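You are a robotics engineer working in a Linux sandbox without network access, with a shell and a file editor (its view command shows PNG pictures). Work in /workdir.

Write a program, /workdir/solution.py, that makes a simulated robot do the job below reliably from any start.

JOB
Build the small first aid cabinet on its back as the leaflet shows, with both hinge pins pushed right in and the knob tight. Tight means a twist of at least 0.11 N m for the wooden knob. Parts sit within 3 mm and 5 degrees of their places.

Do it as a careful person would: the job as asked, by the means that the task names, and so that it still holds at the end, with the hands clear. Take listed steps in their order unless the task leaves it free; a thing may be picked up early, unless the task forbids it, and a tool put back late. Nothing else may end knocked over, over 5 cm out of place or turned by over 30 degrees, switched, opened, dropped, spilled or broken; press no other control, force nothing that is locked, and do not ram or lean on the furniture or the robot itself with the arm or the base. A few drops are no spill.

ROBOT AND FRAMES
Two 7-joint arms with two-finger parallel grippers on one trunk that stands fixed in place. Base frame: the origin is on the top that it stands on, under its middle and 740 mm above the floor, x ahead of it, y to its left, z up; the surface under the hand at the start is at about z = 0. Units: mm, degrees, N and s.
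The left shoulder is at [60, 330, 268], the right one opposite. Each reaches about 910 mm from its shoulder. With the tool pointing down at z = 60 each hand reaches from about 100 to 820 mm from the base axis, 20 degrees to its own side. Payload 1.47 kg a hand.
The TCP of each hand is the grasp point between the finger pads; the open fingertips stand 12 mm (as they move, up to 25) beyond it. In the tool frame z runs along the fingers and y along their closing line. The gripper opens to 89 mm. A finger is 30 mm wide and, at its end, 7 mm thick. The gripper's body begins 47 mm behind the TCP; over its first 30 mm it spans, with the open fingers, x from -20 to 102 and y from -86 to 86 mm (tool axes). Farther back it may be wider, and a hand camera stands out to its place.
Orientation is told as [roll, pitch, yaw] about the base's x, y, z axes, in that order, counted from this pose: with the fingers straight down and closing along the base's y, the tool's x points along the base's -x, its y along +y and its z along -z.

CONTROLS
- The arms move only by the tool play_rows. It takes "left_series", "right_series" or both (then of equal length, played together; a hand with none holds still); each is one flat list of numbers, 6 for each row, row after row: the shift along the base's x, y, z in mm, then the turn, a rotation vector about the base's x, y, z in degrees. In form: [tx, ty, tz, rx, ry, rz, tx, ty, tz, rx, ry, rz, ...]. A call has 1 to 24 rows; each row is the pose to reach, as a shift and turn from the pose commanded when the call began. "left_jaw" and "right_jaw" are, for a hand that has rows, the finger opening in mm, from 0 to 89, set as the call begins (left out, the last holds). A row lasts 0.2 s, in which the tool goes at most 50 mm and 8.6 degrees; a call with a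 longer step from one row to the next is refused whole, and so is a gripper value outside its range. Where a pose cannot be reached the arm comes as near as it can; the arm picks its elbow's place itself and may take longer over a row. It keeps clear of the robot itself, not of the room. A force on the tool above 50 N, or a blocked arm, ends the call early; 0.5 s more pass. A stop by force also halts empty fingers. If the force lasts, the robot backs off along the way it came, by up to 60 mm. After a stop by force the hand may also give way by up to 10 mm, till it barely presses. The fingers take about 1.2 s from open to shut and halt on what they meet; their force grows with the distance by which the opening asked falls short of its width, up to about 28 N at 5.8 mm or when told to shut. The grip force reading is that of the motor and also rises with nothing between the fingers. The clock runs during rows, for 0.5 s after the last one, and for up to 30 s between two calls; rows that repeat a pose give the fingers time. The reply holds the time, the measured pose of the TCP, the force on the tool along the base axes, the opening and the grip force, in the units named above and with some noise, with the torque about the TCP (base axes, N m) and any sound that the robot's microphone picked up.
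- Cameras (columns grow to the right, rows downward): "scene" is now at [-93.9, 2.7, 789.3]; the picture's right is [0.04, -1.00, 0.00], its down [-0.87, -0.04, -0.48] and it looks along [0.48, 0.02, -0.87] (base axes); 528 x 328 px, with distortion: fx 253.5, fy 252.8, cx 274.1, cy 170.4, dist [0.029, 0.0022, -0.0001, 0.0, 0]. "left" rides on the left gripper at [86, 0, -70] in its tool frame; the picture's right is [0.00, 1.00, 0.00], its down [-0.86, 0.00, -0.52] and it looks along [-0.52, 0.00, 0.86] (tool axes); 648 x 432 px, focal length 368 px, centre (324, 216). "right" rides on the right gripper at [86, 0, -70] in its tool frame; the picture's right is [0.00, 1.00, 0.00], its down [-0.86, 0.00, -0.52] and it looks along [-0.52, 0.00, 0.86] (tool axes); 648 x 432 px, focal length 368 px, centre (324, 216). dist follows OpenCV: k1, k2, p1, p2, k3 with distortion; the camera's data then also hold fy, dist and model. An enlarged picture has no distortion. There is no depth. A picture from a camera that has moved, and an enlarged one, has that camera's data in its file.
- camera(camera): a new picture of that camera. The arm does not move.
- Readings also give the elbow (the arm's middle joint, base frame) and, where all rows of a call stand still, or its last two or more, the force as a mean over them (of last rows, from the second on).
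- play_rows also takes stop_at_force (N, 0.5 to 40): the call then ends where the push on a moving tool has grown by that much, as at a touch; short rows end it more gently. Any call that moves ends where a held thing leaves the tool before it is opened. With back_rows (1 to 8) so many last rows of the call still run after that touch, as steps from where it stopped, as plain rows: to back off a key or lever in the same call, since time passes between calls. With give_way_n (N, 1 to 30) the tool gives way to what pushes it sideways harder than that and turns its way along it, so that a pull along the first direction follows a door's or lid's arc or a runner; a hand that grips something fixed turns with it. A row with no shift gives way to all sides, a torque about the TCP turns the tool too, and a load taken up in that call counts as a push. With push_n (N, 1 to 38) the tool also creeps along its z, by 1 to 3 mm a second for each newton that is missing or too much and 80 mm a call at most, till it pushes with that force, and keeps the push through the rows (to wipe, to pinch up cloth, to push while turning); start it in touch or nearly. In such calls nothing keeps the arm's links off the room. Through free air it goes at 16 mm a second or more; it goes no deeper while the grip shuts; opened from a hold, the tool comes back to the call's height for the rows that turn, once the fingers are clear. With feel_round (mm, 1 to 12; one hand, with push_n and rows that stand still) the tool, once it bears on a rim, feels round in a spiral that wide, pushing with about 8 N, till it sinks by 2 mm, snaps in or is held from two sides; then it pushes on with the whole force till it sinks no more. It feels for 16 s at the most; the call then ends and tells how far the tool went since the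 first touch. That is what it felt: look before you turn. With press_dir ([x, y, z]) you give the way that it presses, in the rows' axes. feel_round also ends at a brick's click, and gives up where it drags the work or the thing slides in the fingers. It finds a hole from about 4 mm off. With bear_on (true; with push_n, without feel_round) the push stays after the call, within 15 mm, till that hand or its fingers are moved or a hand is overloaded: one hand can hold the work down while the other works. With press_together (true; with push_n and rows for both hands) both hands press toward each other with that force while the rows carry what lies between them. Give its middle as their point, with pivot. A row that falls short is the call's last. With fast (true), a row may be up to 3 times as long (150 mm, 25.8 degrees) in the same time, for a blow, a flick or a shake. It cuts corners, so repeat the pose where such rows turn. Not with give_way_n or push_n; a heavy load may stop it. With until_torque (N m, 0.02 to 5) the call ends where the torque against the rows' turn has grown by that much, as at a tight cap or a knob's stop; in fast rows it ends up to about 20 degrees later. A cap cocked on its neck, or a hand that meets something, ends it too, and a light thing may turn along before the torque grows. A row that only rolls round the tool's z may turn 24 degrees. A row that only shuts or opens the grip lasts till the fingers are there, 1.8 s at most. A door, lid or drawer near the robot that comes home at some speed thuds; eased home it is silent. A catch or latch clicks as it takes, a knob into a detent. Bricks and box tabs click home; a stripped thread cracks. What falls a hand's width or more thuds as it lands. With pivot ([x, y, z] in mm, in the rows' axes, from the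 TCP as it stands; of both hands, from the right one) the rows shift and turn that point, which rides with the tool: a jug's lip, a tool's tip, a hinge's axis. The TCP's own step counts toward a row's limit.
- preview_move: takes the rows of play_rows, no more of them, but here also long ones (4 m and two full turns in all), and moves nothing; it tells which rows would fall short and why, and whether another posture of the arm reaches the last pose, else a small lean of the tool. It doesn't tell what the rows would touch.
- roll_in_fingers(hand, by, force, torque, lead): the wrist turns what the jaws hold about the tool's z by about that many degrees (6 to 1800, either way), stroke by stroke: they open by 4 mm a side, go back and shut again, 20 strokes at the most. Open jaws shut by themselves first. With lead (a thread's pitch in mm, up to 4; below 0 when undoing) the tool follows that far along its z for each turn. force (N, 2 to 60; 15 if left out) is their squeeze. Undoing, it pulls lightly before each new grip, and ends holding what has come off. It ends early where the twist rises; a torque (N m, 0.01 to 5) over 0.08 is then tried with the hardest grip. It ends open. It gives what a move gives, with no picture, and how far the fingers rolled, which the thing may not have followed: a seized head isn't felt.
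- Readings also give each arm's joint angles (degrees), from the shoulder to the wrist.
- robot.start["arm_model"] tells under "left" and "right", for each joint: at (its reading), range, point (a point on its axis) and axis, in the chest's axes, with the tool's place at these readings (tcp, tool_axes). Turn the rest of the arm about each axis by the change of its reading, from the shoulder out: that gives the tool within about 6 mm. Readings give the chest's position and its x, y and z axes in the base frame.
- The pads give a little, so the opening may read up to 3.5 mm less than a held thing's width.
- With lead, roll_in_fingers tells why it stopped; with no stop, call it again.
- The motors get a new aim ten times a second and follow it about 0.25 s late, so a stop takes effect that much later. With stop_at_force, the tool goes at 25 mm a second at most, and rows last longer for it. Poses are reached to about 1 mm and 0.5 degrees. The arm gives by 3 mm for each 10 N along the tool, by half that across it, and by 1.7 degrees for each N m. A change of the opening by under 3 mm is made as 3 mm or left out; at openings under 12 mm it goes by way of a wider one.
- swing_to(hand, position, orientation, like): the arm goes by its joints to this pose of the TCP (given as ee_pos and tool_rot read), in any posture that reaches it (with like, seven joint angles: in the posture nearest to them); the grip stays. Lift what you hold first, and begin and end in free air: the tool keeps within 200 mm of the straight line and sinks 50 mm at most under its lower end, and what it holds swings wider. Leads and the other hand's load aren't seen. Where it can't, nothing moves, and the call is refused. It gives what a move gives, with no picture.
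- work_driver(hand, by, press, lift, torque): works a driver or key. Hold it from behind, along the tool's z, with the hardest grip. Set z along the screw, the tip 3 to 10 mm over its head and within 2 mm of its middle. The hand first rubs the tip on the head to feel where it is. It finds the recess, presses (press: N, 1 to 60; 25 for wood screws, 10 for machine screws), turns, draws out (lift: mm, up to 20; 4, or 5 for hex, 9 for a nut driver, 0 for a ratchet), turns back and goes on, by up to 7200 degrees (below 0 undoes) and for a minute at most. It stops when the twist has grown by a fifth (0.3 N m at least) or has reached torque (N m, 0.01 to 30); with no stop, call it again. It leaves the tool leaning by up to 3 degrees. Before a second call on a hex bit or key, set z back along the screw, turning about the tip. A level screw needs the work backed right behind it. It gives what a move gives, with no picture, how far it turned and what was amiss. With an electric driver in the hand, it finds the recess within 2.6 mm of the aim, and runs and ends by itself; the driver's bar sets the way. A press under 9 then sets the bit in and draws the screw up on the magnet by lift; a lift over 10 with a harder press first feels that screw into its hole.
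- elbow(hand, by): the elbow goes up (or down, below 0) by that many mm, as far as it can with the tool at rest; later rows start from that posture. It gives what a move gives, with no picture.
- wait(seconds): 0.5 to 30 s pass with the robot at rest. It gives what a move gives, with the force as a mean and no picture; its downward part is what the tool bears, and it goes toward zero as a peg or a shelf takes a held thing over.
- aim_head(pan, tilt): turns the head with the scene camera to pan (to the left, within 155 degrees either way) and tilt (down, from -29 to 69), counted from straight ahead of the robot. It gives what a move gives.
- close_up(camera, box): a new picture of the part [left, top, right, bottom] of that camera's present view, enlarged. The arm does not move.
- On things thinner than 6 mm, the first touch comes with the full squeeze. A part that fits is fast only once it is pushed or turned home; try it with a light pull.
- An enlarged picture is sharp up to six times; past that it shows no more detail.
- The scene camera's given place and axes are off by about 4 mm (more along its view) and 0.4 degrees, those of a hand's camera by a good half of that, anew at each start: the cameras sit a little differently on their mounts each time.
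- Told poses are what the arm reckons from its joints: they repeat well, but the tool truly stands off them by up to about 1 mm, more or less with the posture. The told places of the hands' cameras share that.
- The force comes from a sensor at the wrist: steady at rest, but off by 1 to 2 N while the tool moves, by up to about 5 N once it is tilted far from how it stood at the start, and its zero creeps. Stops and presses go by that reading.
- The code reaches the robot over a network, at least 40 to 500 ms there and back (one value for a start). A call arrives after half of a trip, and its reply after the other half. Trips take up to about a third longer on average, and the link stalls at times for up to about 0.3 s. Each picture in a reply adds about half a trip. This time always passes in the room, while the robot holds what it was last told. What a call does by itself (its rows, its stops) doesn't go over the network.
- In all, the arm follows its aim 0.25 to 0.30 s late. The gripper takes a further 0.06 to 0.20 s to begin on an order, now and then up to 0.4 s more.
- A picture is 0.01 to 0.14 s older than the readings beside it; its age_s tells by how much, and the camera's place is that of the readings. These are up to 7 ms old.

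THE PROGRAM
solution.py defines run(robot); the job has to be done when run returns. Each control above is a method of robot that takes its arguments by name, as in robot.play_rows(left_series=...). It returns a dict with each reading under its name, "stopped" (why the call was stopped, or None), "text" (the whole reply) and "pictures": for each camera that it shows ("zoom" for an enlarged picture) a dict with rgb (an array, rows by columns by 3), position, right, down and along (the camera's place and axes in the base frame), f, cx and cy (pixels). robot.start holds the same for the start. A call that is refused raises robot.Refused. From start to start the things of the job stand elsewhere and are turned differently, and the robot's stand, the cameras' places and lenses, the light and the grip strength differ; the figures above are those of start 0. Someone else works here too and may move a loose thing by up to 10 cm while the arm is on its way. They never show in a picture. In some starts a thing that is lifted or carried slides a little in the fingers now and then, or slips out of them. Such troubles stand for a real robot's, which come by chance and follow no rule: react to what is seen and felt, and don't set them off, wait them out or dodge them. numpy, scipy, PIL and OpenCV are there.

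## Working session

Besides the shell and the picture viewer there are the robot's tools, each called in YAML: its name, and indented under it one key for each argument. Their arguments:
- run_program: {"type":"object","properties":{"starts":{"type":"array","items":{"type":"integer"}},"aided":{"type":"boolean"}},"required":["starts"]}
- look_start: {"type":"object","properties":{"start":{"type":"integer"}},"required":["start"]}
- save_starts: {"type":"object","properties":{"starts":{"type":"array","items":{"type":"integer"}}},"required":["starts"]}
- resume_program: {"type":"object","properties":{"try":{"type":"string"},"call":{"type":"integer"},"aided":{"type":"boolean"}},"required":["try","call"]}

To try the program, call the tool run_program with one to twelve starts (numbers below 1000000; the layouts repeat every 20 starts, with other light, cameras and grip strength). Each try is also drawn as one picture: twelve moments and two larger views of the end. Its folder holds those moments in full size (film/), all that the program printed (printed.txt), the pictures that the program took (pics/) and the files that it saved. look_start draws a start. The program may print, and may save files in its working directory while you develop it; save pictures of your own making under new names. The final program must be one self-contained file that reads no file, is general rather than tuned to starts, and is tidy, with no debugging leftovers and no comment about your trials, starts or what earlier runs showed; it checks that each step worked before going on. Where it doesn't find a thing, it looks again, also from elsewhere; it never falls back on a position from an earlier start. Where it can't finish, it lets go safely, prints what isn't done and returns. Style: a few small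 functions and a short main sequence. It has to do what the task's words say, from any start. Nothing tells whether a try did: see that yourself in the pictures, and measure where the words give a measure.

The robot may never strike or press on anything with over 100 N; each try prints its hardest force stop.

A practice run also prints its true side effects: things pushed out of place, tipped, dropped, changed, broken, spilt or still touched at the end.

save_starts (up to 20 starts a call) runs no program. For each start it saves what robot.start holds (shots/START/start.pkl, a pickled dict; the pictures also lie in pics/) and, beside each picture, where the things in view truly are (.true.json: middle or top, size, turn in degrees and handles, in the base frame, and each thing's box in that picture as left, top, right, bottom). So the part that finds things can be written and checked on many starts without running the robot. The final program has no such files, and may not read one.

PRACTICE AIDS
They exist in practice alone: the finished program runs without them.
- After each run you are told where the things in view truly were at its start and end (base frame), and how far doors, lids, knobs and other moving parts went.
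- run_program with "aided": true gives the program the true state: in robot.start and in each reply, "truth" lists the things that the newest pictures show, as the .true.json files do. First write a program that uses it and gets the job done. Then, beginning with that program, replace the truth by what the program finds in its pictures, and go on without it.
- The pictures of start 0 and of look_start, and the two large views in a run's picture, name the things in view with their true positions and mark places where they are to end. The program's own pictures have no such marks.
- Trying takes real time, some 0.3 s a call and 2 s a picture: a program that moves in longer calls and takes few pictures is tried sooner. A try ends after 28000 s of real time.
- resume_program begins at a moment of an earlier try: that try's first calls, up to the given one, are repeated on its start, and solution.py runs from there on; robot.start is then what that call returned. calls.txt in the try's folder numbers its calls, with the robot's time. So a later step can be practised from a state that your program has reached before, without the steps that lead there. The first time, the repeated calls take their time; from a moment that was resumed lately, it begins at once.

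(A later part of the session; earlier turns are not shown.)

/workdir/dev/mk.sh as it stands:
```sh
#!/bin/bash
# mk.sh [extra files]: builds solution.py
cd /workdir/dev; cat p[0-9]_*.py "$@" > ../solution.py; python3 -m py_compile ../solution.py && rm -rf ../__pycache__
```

```bash
cd /workdir/dev; cat p4_job.py
```

```text
# ---------------------------------------------------------------- finding things

@dataclass
class Part:
    name: str
    shape: Shape
    area: tuple            # where the search begins, at the height of the waiting part's origin
    sure: float            # the likeness that counts as found
    width: float           # between the fingers
    grasp: tuple           # the grasp point's x and z from the origin, along the hand's axes
    depth: float           # how far it goes into its place
    gates: list            # the (x, y, z, yaw) from the back panel that its way leads through; it turns at the last
    alike: tuple = (0,)    # turns that leave it the same
    last: object = None    # where it was last held, as long as it is not built in


LOOSE, TOPPLED, ANYHOW = (4, 4, 0.3, 0.1, 0.05, 2), (1, 4, 4, 8, 1, 0.1), (8, 8, 15, 3, 10, 5)
FLOORS = 0, 12, 18, 78, 90
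LOOKOUTS = [(0, 0, 90), (0, 0, 180), (0, -110, 90), (0, 110, 90), (0, 0, 260), (110, 0, 180), (-80, 0, 135),
            (80, -160, 135), (80, 160, 135), (0, -220, 180), (0, 220, 180)]


def lookouts(hand, point, away, skip=0, tilt=10):
    """Yields pictures of the surroundings of a point, from one side after the other."""
    hand.grip(89)
    for x, y, yaw in np.roll(LOOKOUTS, -skip, axis=0):
        view = hand.viewpoint(np.add(point, (x, y, 0)), away, yaw, tilt)
        with suppress(Blocked):
            if hand.reaches(89, view):
                hand.travel(view)
                yield hand.look()


def in_view(shape, T, pic):
    return pic.shows(apply(T, shape.seen_from(np.array([0, 0, 400.0]))[:, :3])).mean() > 0.8


def sightings(shape, height, pic, sure):
    """The level poses at a given height at which a picture shows the whole shape, the surest first."""
    fits = sorted((max((fit(shape, guess @ pose(yaw=turn), [pic], LOOSE) for turn in (0, 180)), key=lambda f: f[1])
                   for guess in search(shape, height, pic)), key=lambda f: -f[1])
    return [level(T) for T, like in fits if like > max(sure, 0.8 * fits[0][1]) and in_view(shape, T, pic)]


def mistaken(part, T, pics):
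    """Whether what passes for an end board is as low as a shelf in the stand."""
    return part.shape is END_BOARD and abs(fit(END_BOARD, T, pics, (4, 4, 10, 0.1, 0.05, 2))[0][2, 3] - 71) < 3.5


def find(hand, cabinet, part, count, skip):
    """The pose of a waiting part, if one is seen; of several the outermost, but of shelves the foremost."""
    found = []
    for pic in lookouts(hand, part.area, min(280 + np.ptp(part.shape.blocks[..., 0]), 420), skip):
        found += [T for T in sightings(part.shape, part.area[2], pic, part.sure)
                  if not cabinet.covers(T[:3, 3] * (1, 1, 0)) and not mistaken(part, T, [pic])
                  and all(distance(T, other[:3, 3]) > 10 for other in found)]
        if len(found) >= count:
            break
    return (min if part.shape is SHELF else max)(found[:count], key=cabinet.clearance, default=None)


def glimpses(part, pic, screens):
    """The likeliest poses, aslant or not and at any height, at which one picture shows a part."""
    lies = [np.eye(4), pose(yaw=180)]
    if part.shape is KNOB:
        lies[1:] = [pose(z=-14, yaw=yaw, pitch=80) @ pose(z=10) for yaw in range(0, 360, 30)]
    fits = [fit(part.shape, guess @ lie, [pic], ANYHOW, screens, 6) for floor in (0, 20, 45, 70, 90)
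            for guess in search(part.shape, floor - part.shape.blocks[:, 0, 2].min(), pic, count=4) for lie in lies]
    return [T for T, like in sorted(fits, key=lambda f: -f[1])[:20] if like > 0.7 * part.sure and in_view(part.shape, T, pic)]


def settled(T):
    """The nearest pose in which a part can rest: level, or like a toppled knob."""
    heading, tilt = np.degrees([np.arctan2(T[1, 2], T[0, 2]), np.arccos(min(T[2, 2], 1))])
    return level(T) if tilt < 35 else pose(*T[:3, 3], heading, 69 if tilt < 80 else 90)


def toppled(T):
    return T[2, 2] < 0.7


def pinpoint(shape, T, pics, screens):
    """The pose near T that suits several pictures, a settled one if that does nearly as well, and its second best likeness."""
    def second(U):
        return sorted(likeness(shape, U, pic, screens) for pic in pics)[-2]

    T, _ = fit(shape, T, pics, ANYHOW, screens, 10)
    rest = settled(T)
    rest = settled(fit(shape, rest, pics, (4, 4, 4, 8, 0.05, 0.05) if toppled(rest) else (4, 4, 4, 0.05, 0.05, 2), screens)[0])
    for height in np.subtract(FLOORS, shape.blocks[:, 0, 2].min()):
        if abs(rest[2, 3] - height) < 2.5 and not toppled(rest):
            rest[2, 3] = height
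    return max((T, second(T) * (shape is not KNOB)), (rest, second(rest) + 0.08), key=lambda f: f[1])


def hunt(hand, cabinet, part, spot, skip):
    """The pose of a part that has strayed and may lie anyhow on anything near a spot, if two pictures agree on one."""
    screens, pics = cabinet.screens(), []
    for pic in lookouts(hand, (*spot[:2], 60), min(260 + np.ptp(part.shape.blocks[..., 0]), 420), skip, tilt=25):
        pics.append(pic)
        fits = [pinpoint(part.shape, T, pics, screens) for T in (glimpses(part, pic, screens) if pics[1:] else ())]
        fits = [(T, like) for T, like in fits if like > 0.85 * part.sure and distance(T, spot) < 300
                and not cabinet.includes(part.shape, T) and not mistaken(part, T, pics)]
        if fits:
            return max(fits, key=lambda f: f[1] - distance(f[0], spot) / 1000)[0]
    return None


class Cabinet:
    """What is built so far, and the pose of its back panel."""

    def __init__(self):
        self.parts, self.pose = [(PANEL, np.eye(4))], pose(350, 0, 12, -90)

    def covers(self, points, margin=4):
        """Whether any of the points is in or under something that is built."""
        low, high = joined(self.parts).blocks.swapaxes(0, 1)
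        p = apply(inv(self.pose), points).reshape(-1, 1, 3)
        return np.any(np.all(p < high + margin, -1) & np.all((p > low - margin)[..., :2], -1))

    def clearance(self, T):
        """How far a pose is from the back panel, seen from above."""
        return np.linalg.norm(np.maximum(abs(inv(self.pose) @ T)[:2, 3] - PANEL.blocks[0, 1, :2], 0))

    def screens(self):
        return [(self.pose, joined(self.parts).blocks)]

    def includes(self, shape, T):
        """Whether what passes for a shape at a pose is a piece of the cabinet."""
        low, high = joined(self.parts).blocks.swapaxes(0, 1)
        p = apply(inv(self.pose) @ T, shape.blocks[0].mean(0))
        return np.any(np.all((low - 2 < p) & (p < high + 2), -1))

    def locate(self, hand):
        top = max(place[2, 3] for _, place in self.parts)
        shape = joined([(shape, pose(z=-top) @ place) for shape, place in self.parts])
        for pic in lookouts(hand, self.pose[:3, 3] + (0, 0, top), 420):
            poses = sightings(shape, self.pose[2, 3] + top, pic, 0.5)
            if poses:
                turn = 180 * (abs(wrap(yaw_of(poses[0]) - yaw_of(self.pose))) > 90)
                self.pose = poses[0] @ pose(z=-top, yaw=turn)
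                return
        raise Trouble("the cabinet is not to be seen")

    def refit(self, hand, pic, spread=(3, 3, 0.2, 0.05, 0.05, 1)):
        """Brings the pose up to date from a close picture; tells whether that shows the cabinet."""
        load = [(hand.now() @ hand.held, hand.part.shape.blocks)] if hand.part else []
        T, _ = fit(joined(self.parts), self.pose, [pic], spread, load)
        shows = likeness(joined(self.parts), T, pic, load, np.max) > 0.25
        if shows:
            self.pose = pose(*T[:2, 3], self.pose[2, 3], yaw_of(T))
        return shows


def calibrate(hand, cabinet):
    """Learns how the camera sits on the hand from pictures of the bare back panel."""
    cabinet.locate(hand)
    pics = []
    for x, y, away, yaw, tilt in [(-60, 0, 340, 45, 5), (70, 30, 300, 45, 25), (0, 60, 280, 130, 15),
                                  (-70, 0, 300, 180, 25), (70, -20, 330, 180, 10), (0, -50, 300, 240, 20)]:
        hand.move(hand.viewpoint(apply(cabinet.pose, (x * hand.side, y, 0)), away, yaw, tilt))
        pics.append(hand.look())
    error, T = fit_mount(PANEL, cabinet.pose, pics)
    if min(likeness(PANEL, T, pic) for pic in pics) < 0.6:
        raise Trouble("the pictures of the back panel disagree")
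    hand.mount, cabinet.pose = hand.mount @ error, level(T)
    hand.grip(0)
    hand.move(hand.viewpoint(cabinet.pose[:3, 3], 200, 180))
    across, light = hand.light_across_fingers([-18])
    hand.mount = pose(y=-np.clip(across[~light[0]][[0, -1]].mean(), -3, 3)) @ hand.mount


# ---------------------------------------------------------------- taking and carrying things

LAST_LOOK = pose(-20, 0, 65)


def hand_points():
    """Points on the outside of a hand that is ready to grip a rail."""
    heights = np.r_[-25:35:4, 35:43, 60]
    widths = np.interp(heights, [-25, -18, 12, 16, 35, 42, 60], [18, 25, 25, 30, 46, 63, 56])
    flanks = [(x, s * y, z) for x in (-18, 0, 18) for s in (-1, 1) for y, z in zip(widths, heights)]
    return flanks + list(itertools.product(range(-102, 0, 10), range(-40, 41, 10), [45]))


def grasp_at(part, turn, pitch=0, roll=0):
    """The hand's pose from the part's. It leans about the fingertips, which on a rail must keep off the table."""
    rise = np.sin(np.radians(np.abs([pitch, roll]))) @ (15, 11) * (part.shape is RAIL)
    return pose(part.grasp[0], 0, part.grasp[1] - 25 + rise, 0, pitch, roll) @ pose(z=25, yaw=turn)


def way(cabinet, part, T, goal):
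    """The corners of a low way: up from T, through the part's gates, round, and on to above the goal."""
    gates, corners = [cabinet.pose @ pose(*gate) for gate in part.gates], [T]
    if cabinet.covers(np.linspace(T[:3, 3], gates[0][:3, 3]) * (1, 1, 0)):
        del gates[:-1]
    for gate in gates:
        corners.append(gate @ pose(yaw=180 * (abs(wrap(yaw_of(gate) - yaw_of(corners[-1]))) > 90)))
    corners[0] = pose(*T[:2, 3], max(gates[0][2, 3], T[2, 3] + 10), yaw_of(T))
    goal = cabinet.pose @ goal
    return corners + [pose(*spot[:2, 3], gates[-1][2, 3], yaw_of(goal)) for spot in (gates[-1], goal)]


def straddle(hand, cabinet, part, T, grasp):
    """Lowers the open fingers round a part after a last look; gives the pose at which that showed it."""
    hand.grip(part.width + 10)
    hand.travel(T @ grasp @ LAST_LOOK)
    T, like = fit(part.shape, T, [hand.look()], TOPPLED if toppled(T) else LOOSE, cabinet.screens())
    if like < 0.35:
        raise Trouble(f"the {part.name} is not where it was seen")
    hand.move(T @ grasp @ pose(z=55))
    hand.push(-55 * (T @ grasp)[:3, 2], 6)
    if hand.gap(T @ grasp) > 2.5:
        raise Blocked(f"the fingers met something beside the {part.name}")
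    return T


def take(hand, cabinet, part, T, grasp):
    T = straddle(hand, cabinet, part, T, grasp)
    if abs(hand.grip(0, T @ grasp) - part.width) > 2:
        hand.grip(part.width + 10)
        raise Trouble(f"the fingers missed the {part.name}")
    held = inv(hand.now()) @ T
    hand.held = pose(held[0, 3], 0, held[2, 3], 180 * round(yaw_of(held) / 180), -np.degrees(np.arcsin(held[2, 0])))
    hand.part = part


def slide_of_board(hand):
    """How far a board has slid down in the fingers: the lower it hangs, the narrower it looks between them."""
    heights = np.arange(-14, 12, 2)
    across, light = hand.light_across_fingers(heights)
    between = np.maximum.accumulate(~light, 1) & np.maximum.accumulate(~light[:, ::-1], 1)[:, ::-1]
    spans = np.ptp(across) * np.mean(light & between, 1) / (70 - heights)
    return min(hand.part.width / max(np.percentile(spans, 75), 0.01) - 70 + hand.held[2, 3], 40)


def carry(hand, corners):
    """Takes the load slowly through the corners, and higher if it is seen to have slid or meets something."""
    lift = 0
    for corner in corners:
        hand.raise_elbow()
        for _ in range(14):
            goal = pose(z=lift) @ corner @ inv(hand.held)
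            if hand.gap(goal) < 2:
                break
            path = hand.line(hand.now(), goal, 6, 6)[:22]
            met = hand.play(path + path[-1:], stop_at_force=15 if corner is corners[0] else 4)
            slid = slide_of_board(hand) - lift if hand.held[2, 3] > 5 else 0
            if met or slid > 5:
                hand.push((0, 0, max(slid, 4)), 15)
                lift += max(slid, 4)
        else:
            raise Trouble(f"the {hand.part.name} does not get through")


def feasible(hand, cabinet, part, path):
    """Whether a hand has room to grip a part at the first pose of a path, and gets along it."""
    opening = part.width + 10
    return (not cabinet.covers(apply(path[0], hand_points())) and hand.room([path[0] @ LAST_LOOK], opening) > ROOM
            and hand.reaches(opening, *path))


def manners(hands, cabinet, part, T, place, aside):
    """Yields the (hand, part's pose, grasp, turned place) by which a part can be brought:
    the nearer hand, upright and with the least twist first."""
    hands = sorted(hands, key=lambda hand: distance(T, hand.shoulder))
    rolls = (0, 8, -8) if part.shape is RAIL else (0,)
    lies = [pose(*T[:3, 3], yaw) for yaw in (90, 50, 15)] if part.shape is KNOB else [T]
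    for roll, (hand, other), pitch, lie in itertools.product(rolls, (hands, hands[::-1]), (0, 10, -10, 16, -16), lies):
        other.park()
        ways = [(grasp_at(part, turn, pitch, roll), P, way(cabinet, part, lie, P @ aside))
                for turn in (0, 180) for P in (place @ pose(yaw=same) for same in part.alike)]
        for grasp, P, corners in sorted(ways, key=lambda w: max(abs(hand.twist(U @ w[0])) for U in w[2])):
            if feasible(hand, cabinet, part, [U @ grasp for U in [lie, *corners]]):
                yield hand, lie, grasp, P


def fetch(hands, cabinet, part, T, place, aside=np.eye(4)):
    """Brings a part to above and aside of its place. Gives the hand, and the place with the part turned as it is held."""
    for hand, lie, grasp, P in itertools.islice(manners(hands, cabinet, part, T, place, aside), 8):
        with suppress(Blocked):
            take(hand, cabinet, part, lie, grasp)
        if hand.part:
            hand.way = way(cabinet, part, hand.now() @ hand.held, P @ aside)
            carry(hand, hand.way)
            return hand, P
    if part.shape is RAIL:
        rake(hands, cabinet, part, T)
    raise Trouble(f"no hand can bring the {part.name} from where it lies")


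def rake(hands, cabinet, part, T):
    """Slides a rail away from the cabinet or the robot, with a hand that leans too far sideways to carry it."""
    for angle, stroke, (hand, other) in itertools.product((13, 17, 21, 25, 28), (35, 15), (hands, hands[::-1])):
        other.park()
        for side, turn in itertools.product((1, -1), (0, 180)):
            grasp, shift = grasp_at(part, turn, roll=side * angle), -side * stroke * level(T)[:3, 1]
            end = pose(*shift) @ T @ grasp
            if feasible(hand, cabinet, part, [T @ grasp, end, pose(z=160) @ end]):
                with suppress(Blocked):
                    take(hand, cabinet, part, T, grasp)
                    hand.push(shift, 8)
                    return hand.let_go()


def put_back(hand):
    """Sets what the hand holds down, if it can where it came from."""
    with suppress(Trouble):
        if hand.part:
            load, back = hand.now() @ hand.held, hand.way[::-1]
            back = back[np.argmin([distance(load, U[:3, 3]) for U in back]):]
            carry(hand, [pose(z=max((back[0] - load)[2, 3], 0)) @ load, *back])
    if hand.part:
        hand.push((0, 0, 20 - hand.now()[2, 3]), 5)
        hand.let_go()


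# ---------------------------------------------------------------- putting things in

def line_up(hand, cabinet):
    """Brings the cabinet's pose up to date with a look past the load, from a little behind."""
    hand.grip(0)
    hand.move(hand.now() @ pose(-22, 0, 8), stride=8)
    if not cabinet.refit(hand, hand.look()):
        raise Trouble("the cabinet is not where it was seen")


def touch_down(hand, rest, force=2):
    """Lowers the load till it rests at a pose; that tells how low it hangs, even if it has slid in the fingers."""
    hand.shift_load(pose(z=max(hand.offset(rest)[2], 12)) @ rest, stride=8)
    if not hand.push((0, 0, -hand.offset(rest)[2] - 6), force, stride=1.8):
        raise Trouble(f"the {hand.part.name} meets nothing")
    hand.held = pose(z=-hand.offset(rest)[2]) @ hand.held


def probe(hand, mouth, tries=35):
    """Pecks at the likeliest spots round a pose till the load sinks; each miss makes its surroundings less likely."""
    spots = np.mgrid[-3.4:3.5:0.2, -2:2.1:0.2, -0.8:0.81:0.2].reshape(3, -1).T
    odds = np.exp(-0.5 * np.sum((spots / (1.0, 0.6, 0.25)) ** 2, axis=1))
    for _ in range(tries):
        x, y, yaw = spots[odds.argmax()]
        hand.peck(mouth @ pose(x, y, 2.5, yaw) @ inv(hand.held), (0, 0, -7.5), 2)
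        now = hand.offset(mouth)
        if now[2] < -3.5:
            return True
        odds *= 1 - 0.85 * np.exp(-0.5 * np.sum(((spots - now[[0, 1, 5]]) / (0.5, 0.4, 0.3)) ** 2, axis=1))
    return False


def insert(hand, cabinet, place):
    """Lets the load straight down into its place, and presses it home."""
    part = hand.part
    for _ in range(2):
        view = inv(cabinet.pose) @ hand.now()
        line_up(hand, cabinet)
        target = cabinet.pose @ place
        touch_down(hand, target @ pose(0, 4, part.depth))
        if probe(hand, target @ pose(z=part.depth)):
            hand.push((0, 0, -hand.offset(target)[2] - 4), 8)
            if -1.7 < hand.offset(target)[2] < 2:
                return
        hand.push((0, 0, part.depth + 10 - hand.offset(target)[2]), 15)
        hand.move(cabinet.pose @ view, stride=8)
    raise Trouble(f"the {part.name} does not go in")


def check(hand, cabinet, part, place):
    """Looks from one side, if need be also from the other, whether the part sits in its place."""
    hand.grip(60)
    over, screens = pose(z=20) @ hand.now(), cabinet.screens()
    for side in np.array([60, -60]) * np.sign(apply(inv(over), cabinet.pose[:3, 3])[1]):
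        hand.move(over @ pose(y=side))
        pic = hand.look()
        cabinet.parts.append((part.shape, place))
        cabinet.refit(hand, pic)
        T, _ = fit(part.shape, cabinet.pose @ place, [pic], (1.5, 1.5, 1, 0.05, 0.3, 0.5), screens, reach=2)
        if likeness(part.shape, T, pic, screens, np.max) > 0.5:
            return
        cabinet.parts.pop()
    raise Trouble(f"the {part.name} is not in its place")


def fit_board(hands, cabinet, part, place, T):
    beside = pose(y=30 * (len(cabinet.parts) < 3))  # a side would hide its own mortises
    hand, place = fetch(hands, cabinet, part, T, place, beside)
    insert(hand, cabinet, place)
    hand.let_go()
    return hand, place


def fit_door(hands, cabinet, part, place, T):
    """With the door ajar and aslant, one knuckle feels for the side's; then the other comes down and the door is laid flat."""
    def hinged(x, lift, ajar=14, slant=0):
        knuckle = pose(121.5, -97, 72)
        return cabinet.pose @ knuckle @ pose(x, roll=ajar) @ pose(z=lift, pitch=slant) @ inv(knuckle) @ place

    hand, _ = fetch(hands, cabinet, part, T, place, pose(y=18))
    cabinet.refit(hand, hand.look())
    touch_down(hand, cabinet.pose @ place @ pose(y=18), force=5)
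    hand.push((0, 0, 15), 15)
    hand.shift_load(hinged(-3.5, 20, slant=3), stride=8)
    if hand.push(-15 * hinged(0, 0)[:3, 2], 3, stride=2.2) or not hand.push(9 * cabinet.pose[:3, 0], 2, stride=1.2):
        raise Trouble("the door's knuckle does not find the side's")
    x = apply(inv(cabinet.pose) @ hand.now() @ hand.held, (121.5, -97, -6))[0] - 121.5
    rows = [*(hinged(x + 0.4, 5, slant=slant) for slant in (2.5, 2, 1.5, 1, 0.5, 0, 0)),
            *(hinged(x - 0.5, lift) for lift in (4, 3, 2, 1)), *(hinged(x - 0.5, 1, ajar) for ajar in range(12, -1, -2))]
    hand.play([U @ inv(hand.held) for U in rows], stop_at_force=8)
    hand.push((0, 0, -4), 4, stride=1.2)
    if hand.offset(cabinet.pose @ place)[2] > 2:
        raise Trouble("the door does not lie flat")
    hand.let_go()
    return hand, place


def feed(hand, cabinet, place, until):
    """Pushes a pin in short strokes as long as it gets on, watching the cabinet; gives how far it still stands out."""
    before, out = np.inf, hand.offset(cabinet.pose @ place)[0]
    while until < out < before - 1.5:
        hand.push(-5 * (cabinet.pose @ place)[:3, 0], 3.5, stride=1.8)
        cabinet.refit(hand, hand.look(), (5, 0.02, 0.2, 0.02, 0.02, 0.01))
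        before, out = out, hand.offset(cabinet.pose @ place)[0]
    return out


def start_pin(hand, cabinet, place):
    """Feeds the held pin into both knuckles; gives how far it then stands out."""
    view = inv(cabinet.pose) @ hand.now() @ hand.held
    for y, z in (0, 0.5), (0, 2.5), (0, -1.5), (1.5, 0.5), (-1.5, 0.5), (0, 4.5):
        line_up(hand, cabinet)
        axis = (cabinet.pose @ place)[:3, 0]
        hand.shift_load(pose(*58 * axis) @ cabinet.pose @ view, stride=8)
        hand.peck(cabinet.pose @ place @ pose(45, y, z) @ inv(hand.held), -2 * axis, 5)
        out = feed(hand, cabinet, place, 5)
        if out < 16:
            hand.let_go()
            return out
        hand.push(axis * (48 - out), 15)
        hand.push((0, 0, view[2, 3] - place[2, 3]), 15)
        hand.shift_load(cabinet.pose @ view, stride=8)
    raise Trouble("the pin does not go in")


def fit_pin(hands, cabinet, part, place, T):
    """Starts a pin, unless it is in the knuckles already, and pushes it home with the shut fingertips."""
    hand, (out, *off_axis) = hands[0], apply(inv(cabinet.pose @ place), T[:3, 3])
    if np.hypot(*off_axis) > 5:
        hand, _ = fetch(hands, cabinet, part, T, place, pose(-10))
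        out = start_pin(hand, cabinet, place)
    touch = min((pose(30, 0, 20, turn) for turn in (0, 180)), key=lambda U: abs(hand.twist(cabinet.pose @ place @ U)))
    hand.held = inv(touch)
    hand.shift_load(cabinet.pose @ place @ pose(out + 5, 0, 50))
    hand.grip(0)
    if hand.push((0, 0, -50), 5) or feed(hand, cabinet, place, -2) > 3.5:
        raise Trouble("the pin does not go right in")
    hand.push(5 * (cabinet.pose @ place)[:3, 0], 15)
    hand.let_go()
    return hand, place


def stand_up(hand, cabinet, part, T):
    """Takes a toppled knob by its cap and sets it on its foot, with the hand leaning far over."""
    grasp = pose(z=-9, pitch=-62) @ pose(z=19, yaw=180)
    upright = pose(*apply(T, (0, 0, -9)) + (0, 0, 14.5), hand.outward(T))
    hand.way = [pose(z=40) @ T, pose(z=25) @ upright]
    if feasible(hand, cabinet, part, [U @ grasp for U in [T, *hand.way, upright]]):
        take(hand, cabinet, part, T, grasp)
        carry(hand, hand.way)
        touch_down(hand, upright)
        hand.let_go()


def fit_knob(hands, cabinet, part, place, T):
    """Sets the knob on the door's stud, unless it is there already, and turns it till it is tight."""
    hand = hands[0]
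    if toppled(T):
        stand_up(hand, cabinet, part, T)
        raise Trouble("the knob lies on its side")
    if distance(T, (cabinet.pose @ place)[:3, 3]) > 5:
        hand, place = fetch(hands, cabinet, part, T, place)
        insert(hand, cabinet, pose(z=6) @ place)
        T = hand.now() @ hand.held
        if hand.held[2, 2] < 0.995:  # a leaning hand cannot turn it
            hand.let_go()
    if not hand.part:
        take(hand, cabinet, part, pose(*T[:3, 3]), grasp_at(part, 180))
    hand.part, start = None, hand.now()
    for _ in range(5):
        hand.reading = hand.robot.roll_in_fingers(hand=hand.name, by=1800, force=15, torque=0.16, lead=1.0)
        if hand.reading["stopped"]:
            break
        hand.move(pose(z=(hand.now() - start)[2, 3]) @ start)
    if "twist" not in str(hand.reading["stopped"]) or hand.offset(cabinet.pose @ place)[2] > 4:
        raise Trouble("the knob does not come tight")
    hand.let_go()
    return hand, place


# ---------------------------------------------------------------- the job

STAND = 330, 290
PLAIN_PART = Part("plain side", PLAIN_SIDE, (*STAND, 79), 0.88, 12, (0, -20), 11, [(0, -83, 104, 90)])
HINGE_PART = Part("hinge side", HINGE_SIDE, (*STAND, 79), 0.88, 12, (0, -20), 11, [(-190, -83, 104, 90), (0, -83, 104, 90)])
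END_PART = Part("end board", END_BOARD, (*STAND, 79), 0.8, 12, (0, -18), 66, [(-165, 0, 144, 90)], (0, 180))
SHELF_PART = Part("shelf", SHELF, (*STAND, 71), 0.8, 12, (0, -16), 66,
                  [(-175, 0, 86, 90), (-175, 0, 136, 90), (-126, 0, 136, 90)])
DIVIDER_PART = Part("divider", DIVIDER, (320, -470, 55), 0.68, 9, (0, -10), 58,
                    [(175, 72, 88, 90), (175, 72, 128, 90), (0, 72, 128, 90)], (0, 180))
RAIL_PART = Part("rail", RAIL, (190, -20, 12), 0.8, 12, (0, 14.5), 12, [(0, -125, 92, 0), (0, 0, 92, 0)], (0, 180))
DOOR_PART = Part("door", DOOR, (360, -280, 30), 0.75, 66, (0, 19), 12, [(0, 18, 104, 90)])
PIN_PART = Part("hinge pin", PIN, (240, -450, 13), 0.68, 12, (18, 20), 39,
                [(240, 0, 30, 0), (240, 0, 106, 0), (110, -70, 106, 0)])
KNOB_PART = Part("knob", KNOB, (480, -420, 30), 0.78, 30, (0, 9), 6, [(270, 70, 42, 0), (270, 70, 136, 0)], (0, 180))

# In the leaflet's order: the hand that looks for the part, how it goes in, the part, and its place.
STEPS = [("left", fit_board, PLAIN_PART, pose(0, SIDE_Y, 66, 180)),
         ("left", fit_board, HINGE_PART, pose(0, -SIDE_Y, 66)),
         *(("left", fit_board, END_PART, pose(x, 0, 66, 90)) for x in END_X[::-1]),
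         *(("left", fit_board, SHELF_PART, pose(x, 0, 58, 90 * np.sign(x))) for x in SHELF_X),
         ("right", fit_board, DIVIDER_PART, pose(0, 0, 50)),
         *(("right", fit_board, RAIL_PART, pose(x, 0, 66, 90)) for x in RAIL_X),
         ("right", fit_door, DOOR_PART, pose(0, 0, 78)),
         ("right", fit_pin, PIN_PART, pose(140, -97, 72)),
         ("right", fit_pin, PIN_PART, pose(-140, -97, 72, 180)),
         ("right", fit_knob, KNOB_PART, pose(0, 70.5, 108, 90))]


def persist(hands, action, attempts=10):
    """Tries an action again, with empty hands, as long as it meets trouble."""
    for attempt in range(attempts):
        try:
            for hand in hands:
                put_back(hand)
                hand.park()
            return action(attempt)
        except (Trouble, hands[0].robot.Refused) as trouble:
            last = trouble
    raise Trouble(last)


def look_for(hand, cabinet, part, count, attempt):
    """Looks for a part where it was last held, where it waits, and round the cabinet; now and then in another order."""
    searches = [(find, count), (hunt, part.area), (hunt, cabinet.pose[:3, 3])]
    if part.last is not None:
        searches.insert(0, (hunt, part.last[:3, 3]))
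    if attempt % 3 == 2:
        searches.append(searches.pop(0))
    for look, clue in searches:
        T = look(hand, cabinet, part, clue, attempt // 2)
        if T is not None:
            return T
    raise Trouble(f"no {part.name} is to be seen")


def add(hands, cabinet, step, count, attempt):
    _, put_in, part, place = step
    if attempt:
        cabinet.locate(hands[0])
    hand, place = put_in(hands, cabinet, part, place, look_for(hands[0], cabinet, part, count, attempt))
    check(hand, cabinet, part, place)
    part.last = None


def run(robot):
    leaflet, cabinet, to_do = Leaflet(), Cabinet(), list(STEPS)
    left, right = Hand(robot, "left", leaflet), Hand(robot, "right", leaflet)
    pairs = {"left": (left, right), "right": (right, left)}
    try:
        persist((right, left), lambda attempt: leaflet.locate(robot, pan=(0, 12, -12)[attempt % 3]))
        for hands in ((right, left), (left, right)):
            persist(hands, lambda attempt: calibrate(hands[0], cabinet))
        while to_do:
            hands, count = pairs[to_do[0][0]], sum(step[2] is to_do[0][2] for step in to_do)
            persist(hands, lambda attempt: add(hands, cabinet, to_do[0], count, attempt))
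            del to_do[0]
    except Trouble as trouble:
        print(f"Stopped: {trouble}. Not done: {', '.join(step[2].name for step in to_do)}.")
    try:
        persist((right, left), lambda attempt: right.park())
    except Trouble as trouble:
        print(f"The hands are not put aside: {trouble}.")
```

```bash
cd /workdir/dev; cat devtools.py; ./mk.sh devtools.py; cat lg ok.py
```

```text
# ---- dev only
import pickle as _pk, functools as _ft, time as _time
np.set_printoptions(precision=2,suppress=True,linewidth=200)
PICS=[]; FITS=[]; _LOG=open('log.txt','w'); _T=[0]
def log(*a): print(f'{_T[0]:7.1f}',*a,file=_LOG); _LOG.flush()
def say(*a): log(*a); print(f'{_T[0]:.0f}',*a)
def xyy(T): return np.r_[T[:3,3],Rotation.from_matrix(T[:3,:3]).as_euler('xyz',degrees=True)]
def from_xyy(v): return pose(*v[:3],v[5],v[4],v[3])
def _name(shape): return next((k for k,v in globals().items() if v is shape),'joined')
_look=Hand.look
def _lk(self,*a,**k):
    rb=self.robot; got={}
    class R:
        def camera(s,**k): got.update(rb.camera(**k)); return got
    self.robot=R()
    try: p=_look(self,*a,**k)
    finally: self.robot=rb
    t=got.get('truth'); t=t['things'] if isinstance(t,dict) else t
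    PICS.append(dict(jpg=cv2.imencode('.png',p.rgb.astype(np.uint8))[1] if 0 else None,f=p.f,cx=p.centre[0]+.5,cy=p.centre[1]+.5,camera=p.camera.copy(),screens=p.screens,hand=self.name,tool=self.now(),t=self.reading['t'],truth=t,
        held=self.held if self.part else None,part=self.part and self.part.name))
    p.n=len(PICS)-1; log('PIC',p.n,self.name,xyy(self.now()))
    if self.part and t:
        H=self.now()@self.held; b=self.part.shape.blocks; lo,hi=b[:,0].min(0),b[:,1].max(0)
        c=[x for x in t if self.part.name.split()[-1] in x['name']]
        if c:
            x=min(c,key=lambda x:np.linalg.norm(x['centre']-H[:3,3]))
            log('  INHAND',self.part.name,p.n,apply(inv(H),x['centre']).round(1),'tilt',x['tilt'])
    return p
Hand.look=_lk
_fit=fit
def fit(shape,guess,pics,spread,screens=(),reach=4.0):
    T,like=_fit(shape,guess,pics,spread,screens,reach); pic=pics[-1]
    import sys; who=sys._getframe(1).f_code.co_name
    if who[0]!='<' and who!='pinpoint':
        log('  FIT',who,_name(shape),'pic',pic.n,'moved',as_step(inv(guess)@T),f'like {like:.2f}','->',xyy(T))
        FITS.append(dict(who=who,shape=_name(shape),n=pic.n,guess=guess,T=T,like=like,spread=spread,screens=screens,reach=reach,built=len(_CAB[0].parts)))
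    elif like>.55 and sys._getframe(2).f_code.co_name!='glimpses' and who!='pinpoint': log('     cand',_name(shape),pic.n,f'{like:.2f}',xyy(T).round(1))
    return T,like
_play=Hand.play
def _pl(self,poses,**o):
    jaw=None
    try: return _play(self,poses,**o)
    finally:
        _T[0]=self.reading['t']; _N[0]+=1
        extra=[l for l in self.reading['text'].split('\n') if l and not l.startswith(('left_','right_','chest','head ','t:','stopped','truth')) and 'joints allow' not in l]
        log(f"{self.name[0]} n={len(poses)}",'' if jaw is None else f'jaw={jaw}',o or '','goal',xyy(poses[-1]),'err',as_step(inv(poses[-1])@self.now()),'F',self.read('contact_force'),'M',self.read('ft_torque'),'w',self.read('grip_width'),'q7',self.read('joint angles')[6],(self.reading['stopped'] or '').replace('approached as far as the arm can','')[:170],*[e[:200] for e in extra])
Hand.play=_pl; _N=[0]; _CAB=[]
_ci=Cabinet.__init__
def _cin(self): _ci(self); _CAB.append(self)
Cabinet.__init__=_cin
def _tinit(self,*a): Exception.__init__(self,*a); (log if isinstance(self,Blocked) else say)('TROUBLE',*a)
Trouble.__init__=_tinit
_reaches=Hand.reaches
def _rc(self,opening,goal,*f):
    r=_reaches(self,opening,goal,*f)
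    if not r: log('  no reach',self.name,xyy(goal))
    return r
_room=Hand.room
def _rm(self,poses,opening):
    r=_room(self,poses,opening)
    if r<30: log('  ROOM',self.name,len(poses),round(r,1),xyy(min(poses,key=lambda T:_room(self,[T],opening))).round())
    return r
Hand.room=_rm
_ll=Leaflet.locate
def _lloc(self,robot,pan):
    _ll(self,robot,pan); log('LEAFLET',self.foot)
Leaflet.locate=_lloc
Hand.reaches=_rc
def _traced(f):
    @_ft.wraps(f)
    def g(*a,**k):
        log('>>',f.__name__,*[x.name for x in a if isinstance(x,(Part,Hand))]); return f(*a,**k)
    return g
for _n in 'find hunt calibrate take insert check rake stand_up'.split(): globals()[_n]=_traced(globals()[_n])
_pp=pinpoint
def pinpoint(shape,T,pics,screens):
    U,l=_pp(shape,T,pics,screens)
    if l>.5: log('     pinp',_name(shape),pics[-1].n,f'{l:.2f}',xyy(U).round(1))
    return U,l
_hunt=hunt
def hunt(hand,cabinet,part,spot,skip):
    T=_hunt(hand,cabinet,part,spot,skip)
    t=[(x['centre'],x['yaw'],x['tilt']) for x in (PICS[-1]['truth'] or []) if part.name.split()[-1] in x['name'] and T is not None and np.linalg.norm(x['centre']-T[:3,3])<60]
    log('HUNTED',part.name,None if T is None else xyy(T).round(1),'truth',t)
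    return T
_lik=likeness
def likeness(shape,T,pic,screens=(),pick=np.min):
    r=_lik(shape,T,pic,screens,pick)
    if pick is np.max and _name(shape)!='joined': log('  LIKE',_name(shape),pic.n,f'{r:.2f}')
    return r
_fm=fit_mount
def fit_mount(*a):
    e,T=_fm(*a); log('MOUNT',as_step(e),xyy(T)); return e,T
_offset=Hand.offset
def _of(hand,target):
    r=_offset(hand,target); import sys; log('  offset',hand.part and hand.part.name,r,sys._getframe(1).f_code.co_name); return r
Hand.offset=_of
_ds=Hand.light_across_fingers
def _dsp(hand,z):
    a,l=_ds(hand,z)
    if len(z)==1: r=a[~l[0]][[0,-1]]; log('TIPS',hand.name,r,r.mean().round(2))
    return a,l
Hand.light_across_fingers=_dsp
_ns=slide_of_board
def slide_of_board(hand):
    r=_ns(hand); log('SLID' if r>5 else '  slide',hand.part.name,round(r,1)); return r
_pr=probe
def probe(hand,mouth,*a):
    n=_N[0]; r=_pr(hand,mouth,*a); log('PROBE',hand.name,hand.part.name,r,_N[0]-n,_offset(hand,mouth)[[0,1,5]]); return r
_run=run
def run(robot):
    _roll=robot.roll_in_fingers
    class Proxy:
        def __getattr__(s,k): return getattr(robot,k)
        def preview_move(s,**k):
            r=robot.preview_move(**k)
            if 'short' in r['text']: log('  PREVIEW',len(list(k.values())[0])//6,r['text'].replace('\n',' ')[:330])
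            return r
        def roll_in_fingers(s,**k):
            r=_roll(**k); _T[0]=r['t']; log('ROLL',r['stopped'],r['right_ee_pos'],r['right_grip_width'],[l for l in r['text'].split('\n') if 'roll' in l]); return r
    try: _run(Proxy())
    except Exception as e:
        import traceback; log(traceback.format_exc()); print('CRASH',repr(e))
    finally: _pk.dump(dict(pics=PICS,fits=FITS,parts=[(_name(s),p) for s,p in _CAB[0].parts]),open('dump.pkl','wb')); print('end',_T[0],len(PICS),'pics')
#!/bin/bash
# lg run start t0 t1 [pattern]
awk -v a=$3 -v b=$4 '$1>=a && $1<=b' /workdir/runs/$(printf %03d $1)_start$2/log.txt | sed 's/  */ /g; s/\[ /[/g; s/ \]/]/g; s/stopped in row \([0-9]*\) ([a-z]* hand): the force on the tool changed/STOP\1/; s/{.stop_at_force.: \([0-9.]*\)}/touch=\1/' | grep -E "${5:-.}" | cut -c1-${W:-210}
import pickle,glob,sys,numpy as np
want={'hinge side':[(0,-90,40)],'plain side':[(0,83,34)],'end board':[(-126,0,39),(126,0,39)],'grooved shelf':[(-42,0,35),(42,0,35)],'divider':[(0,0,31)],
 'guard rail':[(-100,0,66),(-16,0,66),(68,0,66)],'glazed cabinet door':[(0,-7,84)],'hinge pin':[(128,-97,78),(-128,-97,78)],'wooden knob':[(0,70.5,99)]}
for d in sorted(glob.glob(f'/workdir/runs/{int(sys.argv[1]):03d}_start*')):
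    D=pickle.load(open(d+'/dump.pkl','rb')); seen={}
    F=[f for f in D['fits'] if f['who']=='refit']
    for p in D['pics']:
        t=p['truth'] or []; pan=[x for x in t if x['name']=='cabinet back panel']; f=[f for f in F if f['n']<=p_n] if (p_n:=next(i for i,q in enumerate(D['pics']) if q is p)) else []
        if not pan or not f: continue
        R=f[-1]['T'][:3,:3]; c=np.array(pan[0]['centre'])
        for x in t:
            if x['name'] in want:
                r=(x['centre']-c)@R; k=int(np.argmin([np.linalg.norm(r-w) for w in want[x['name']]])); e=r-want[x['name']][k]
                if np.linalg.norm(e)<30: seen[x['name'],k]=(e,x['tilt'])
    miss=[(n,k) for n in want for k in range(len(want[n])) if (n,k) not in seen]
    worst=sorted(seen.items(),key=lambda kv:-np.linalg.norm(kv[1][0]))[:2]
    print(d.split('/')[-1],'missing',miss,'worst',[(k[0],e.round(1).tolist()) for k,(e,_) in worst],'pins',[seen.get(('hinge pin',k),([9]*3,))[0][0].round(1).item() for k in (0,1) if ('hinge pin',k) in seen],'tilt',max(t for k,(_,t) in seen.items() if 'pin' not in k[0]))
```

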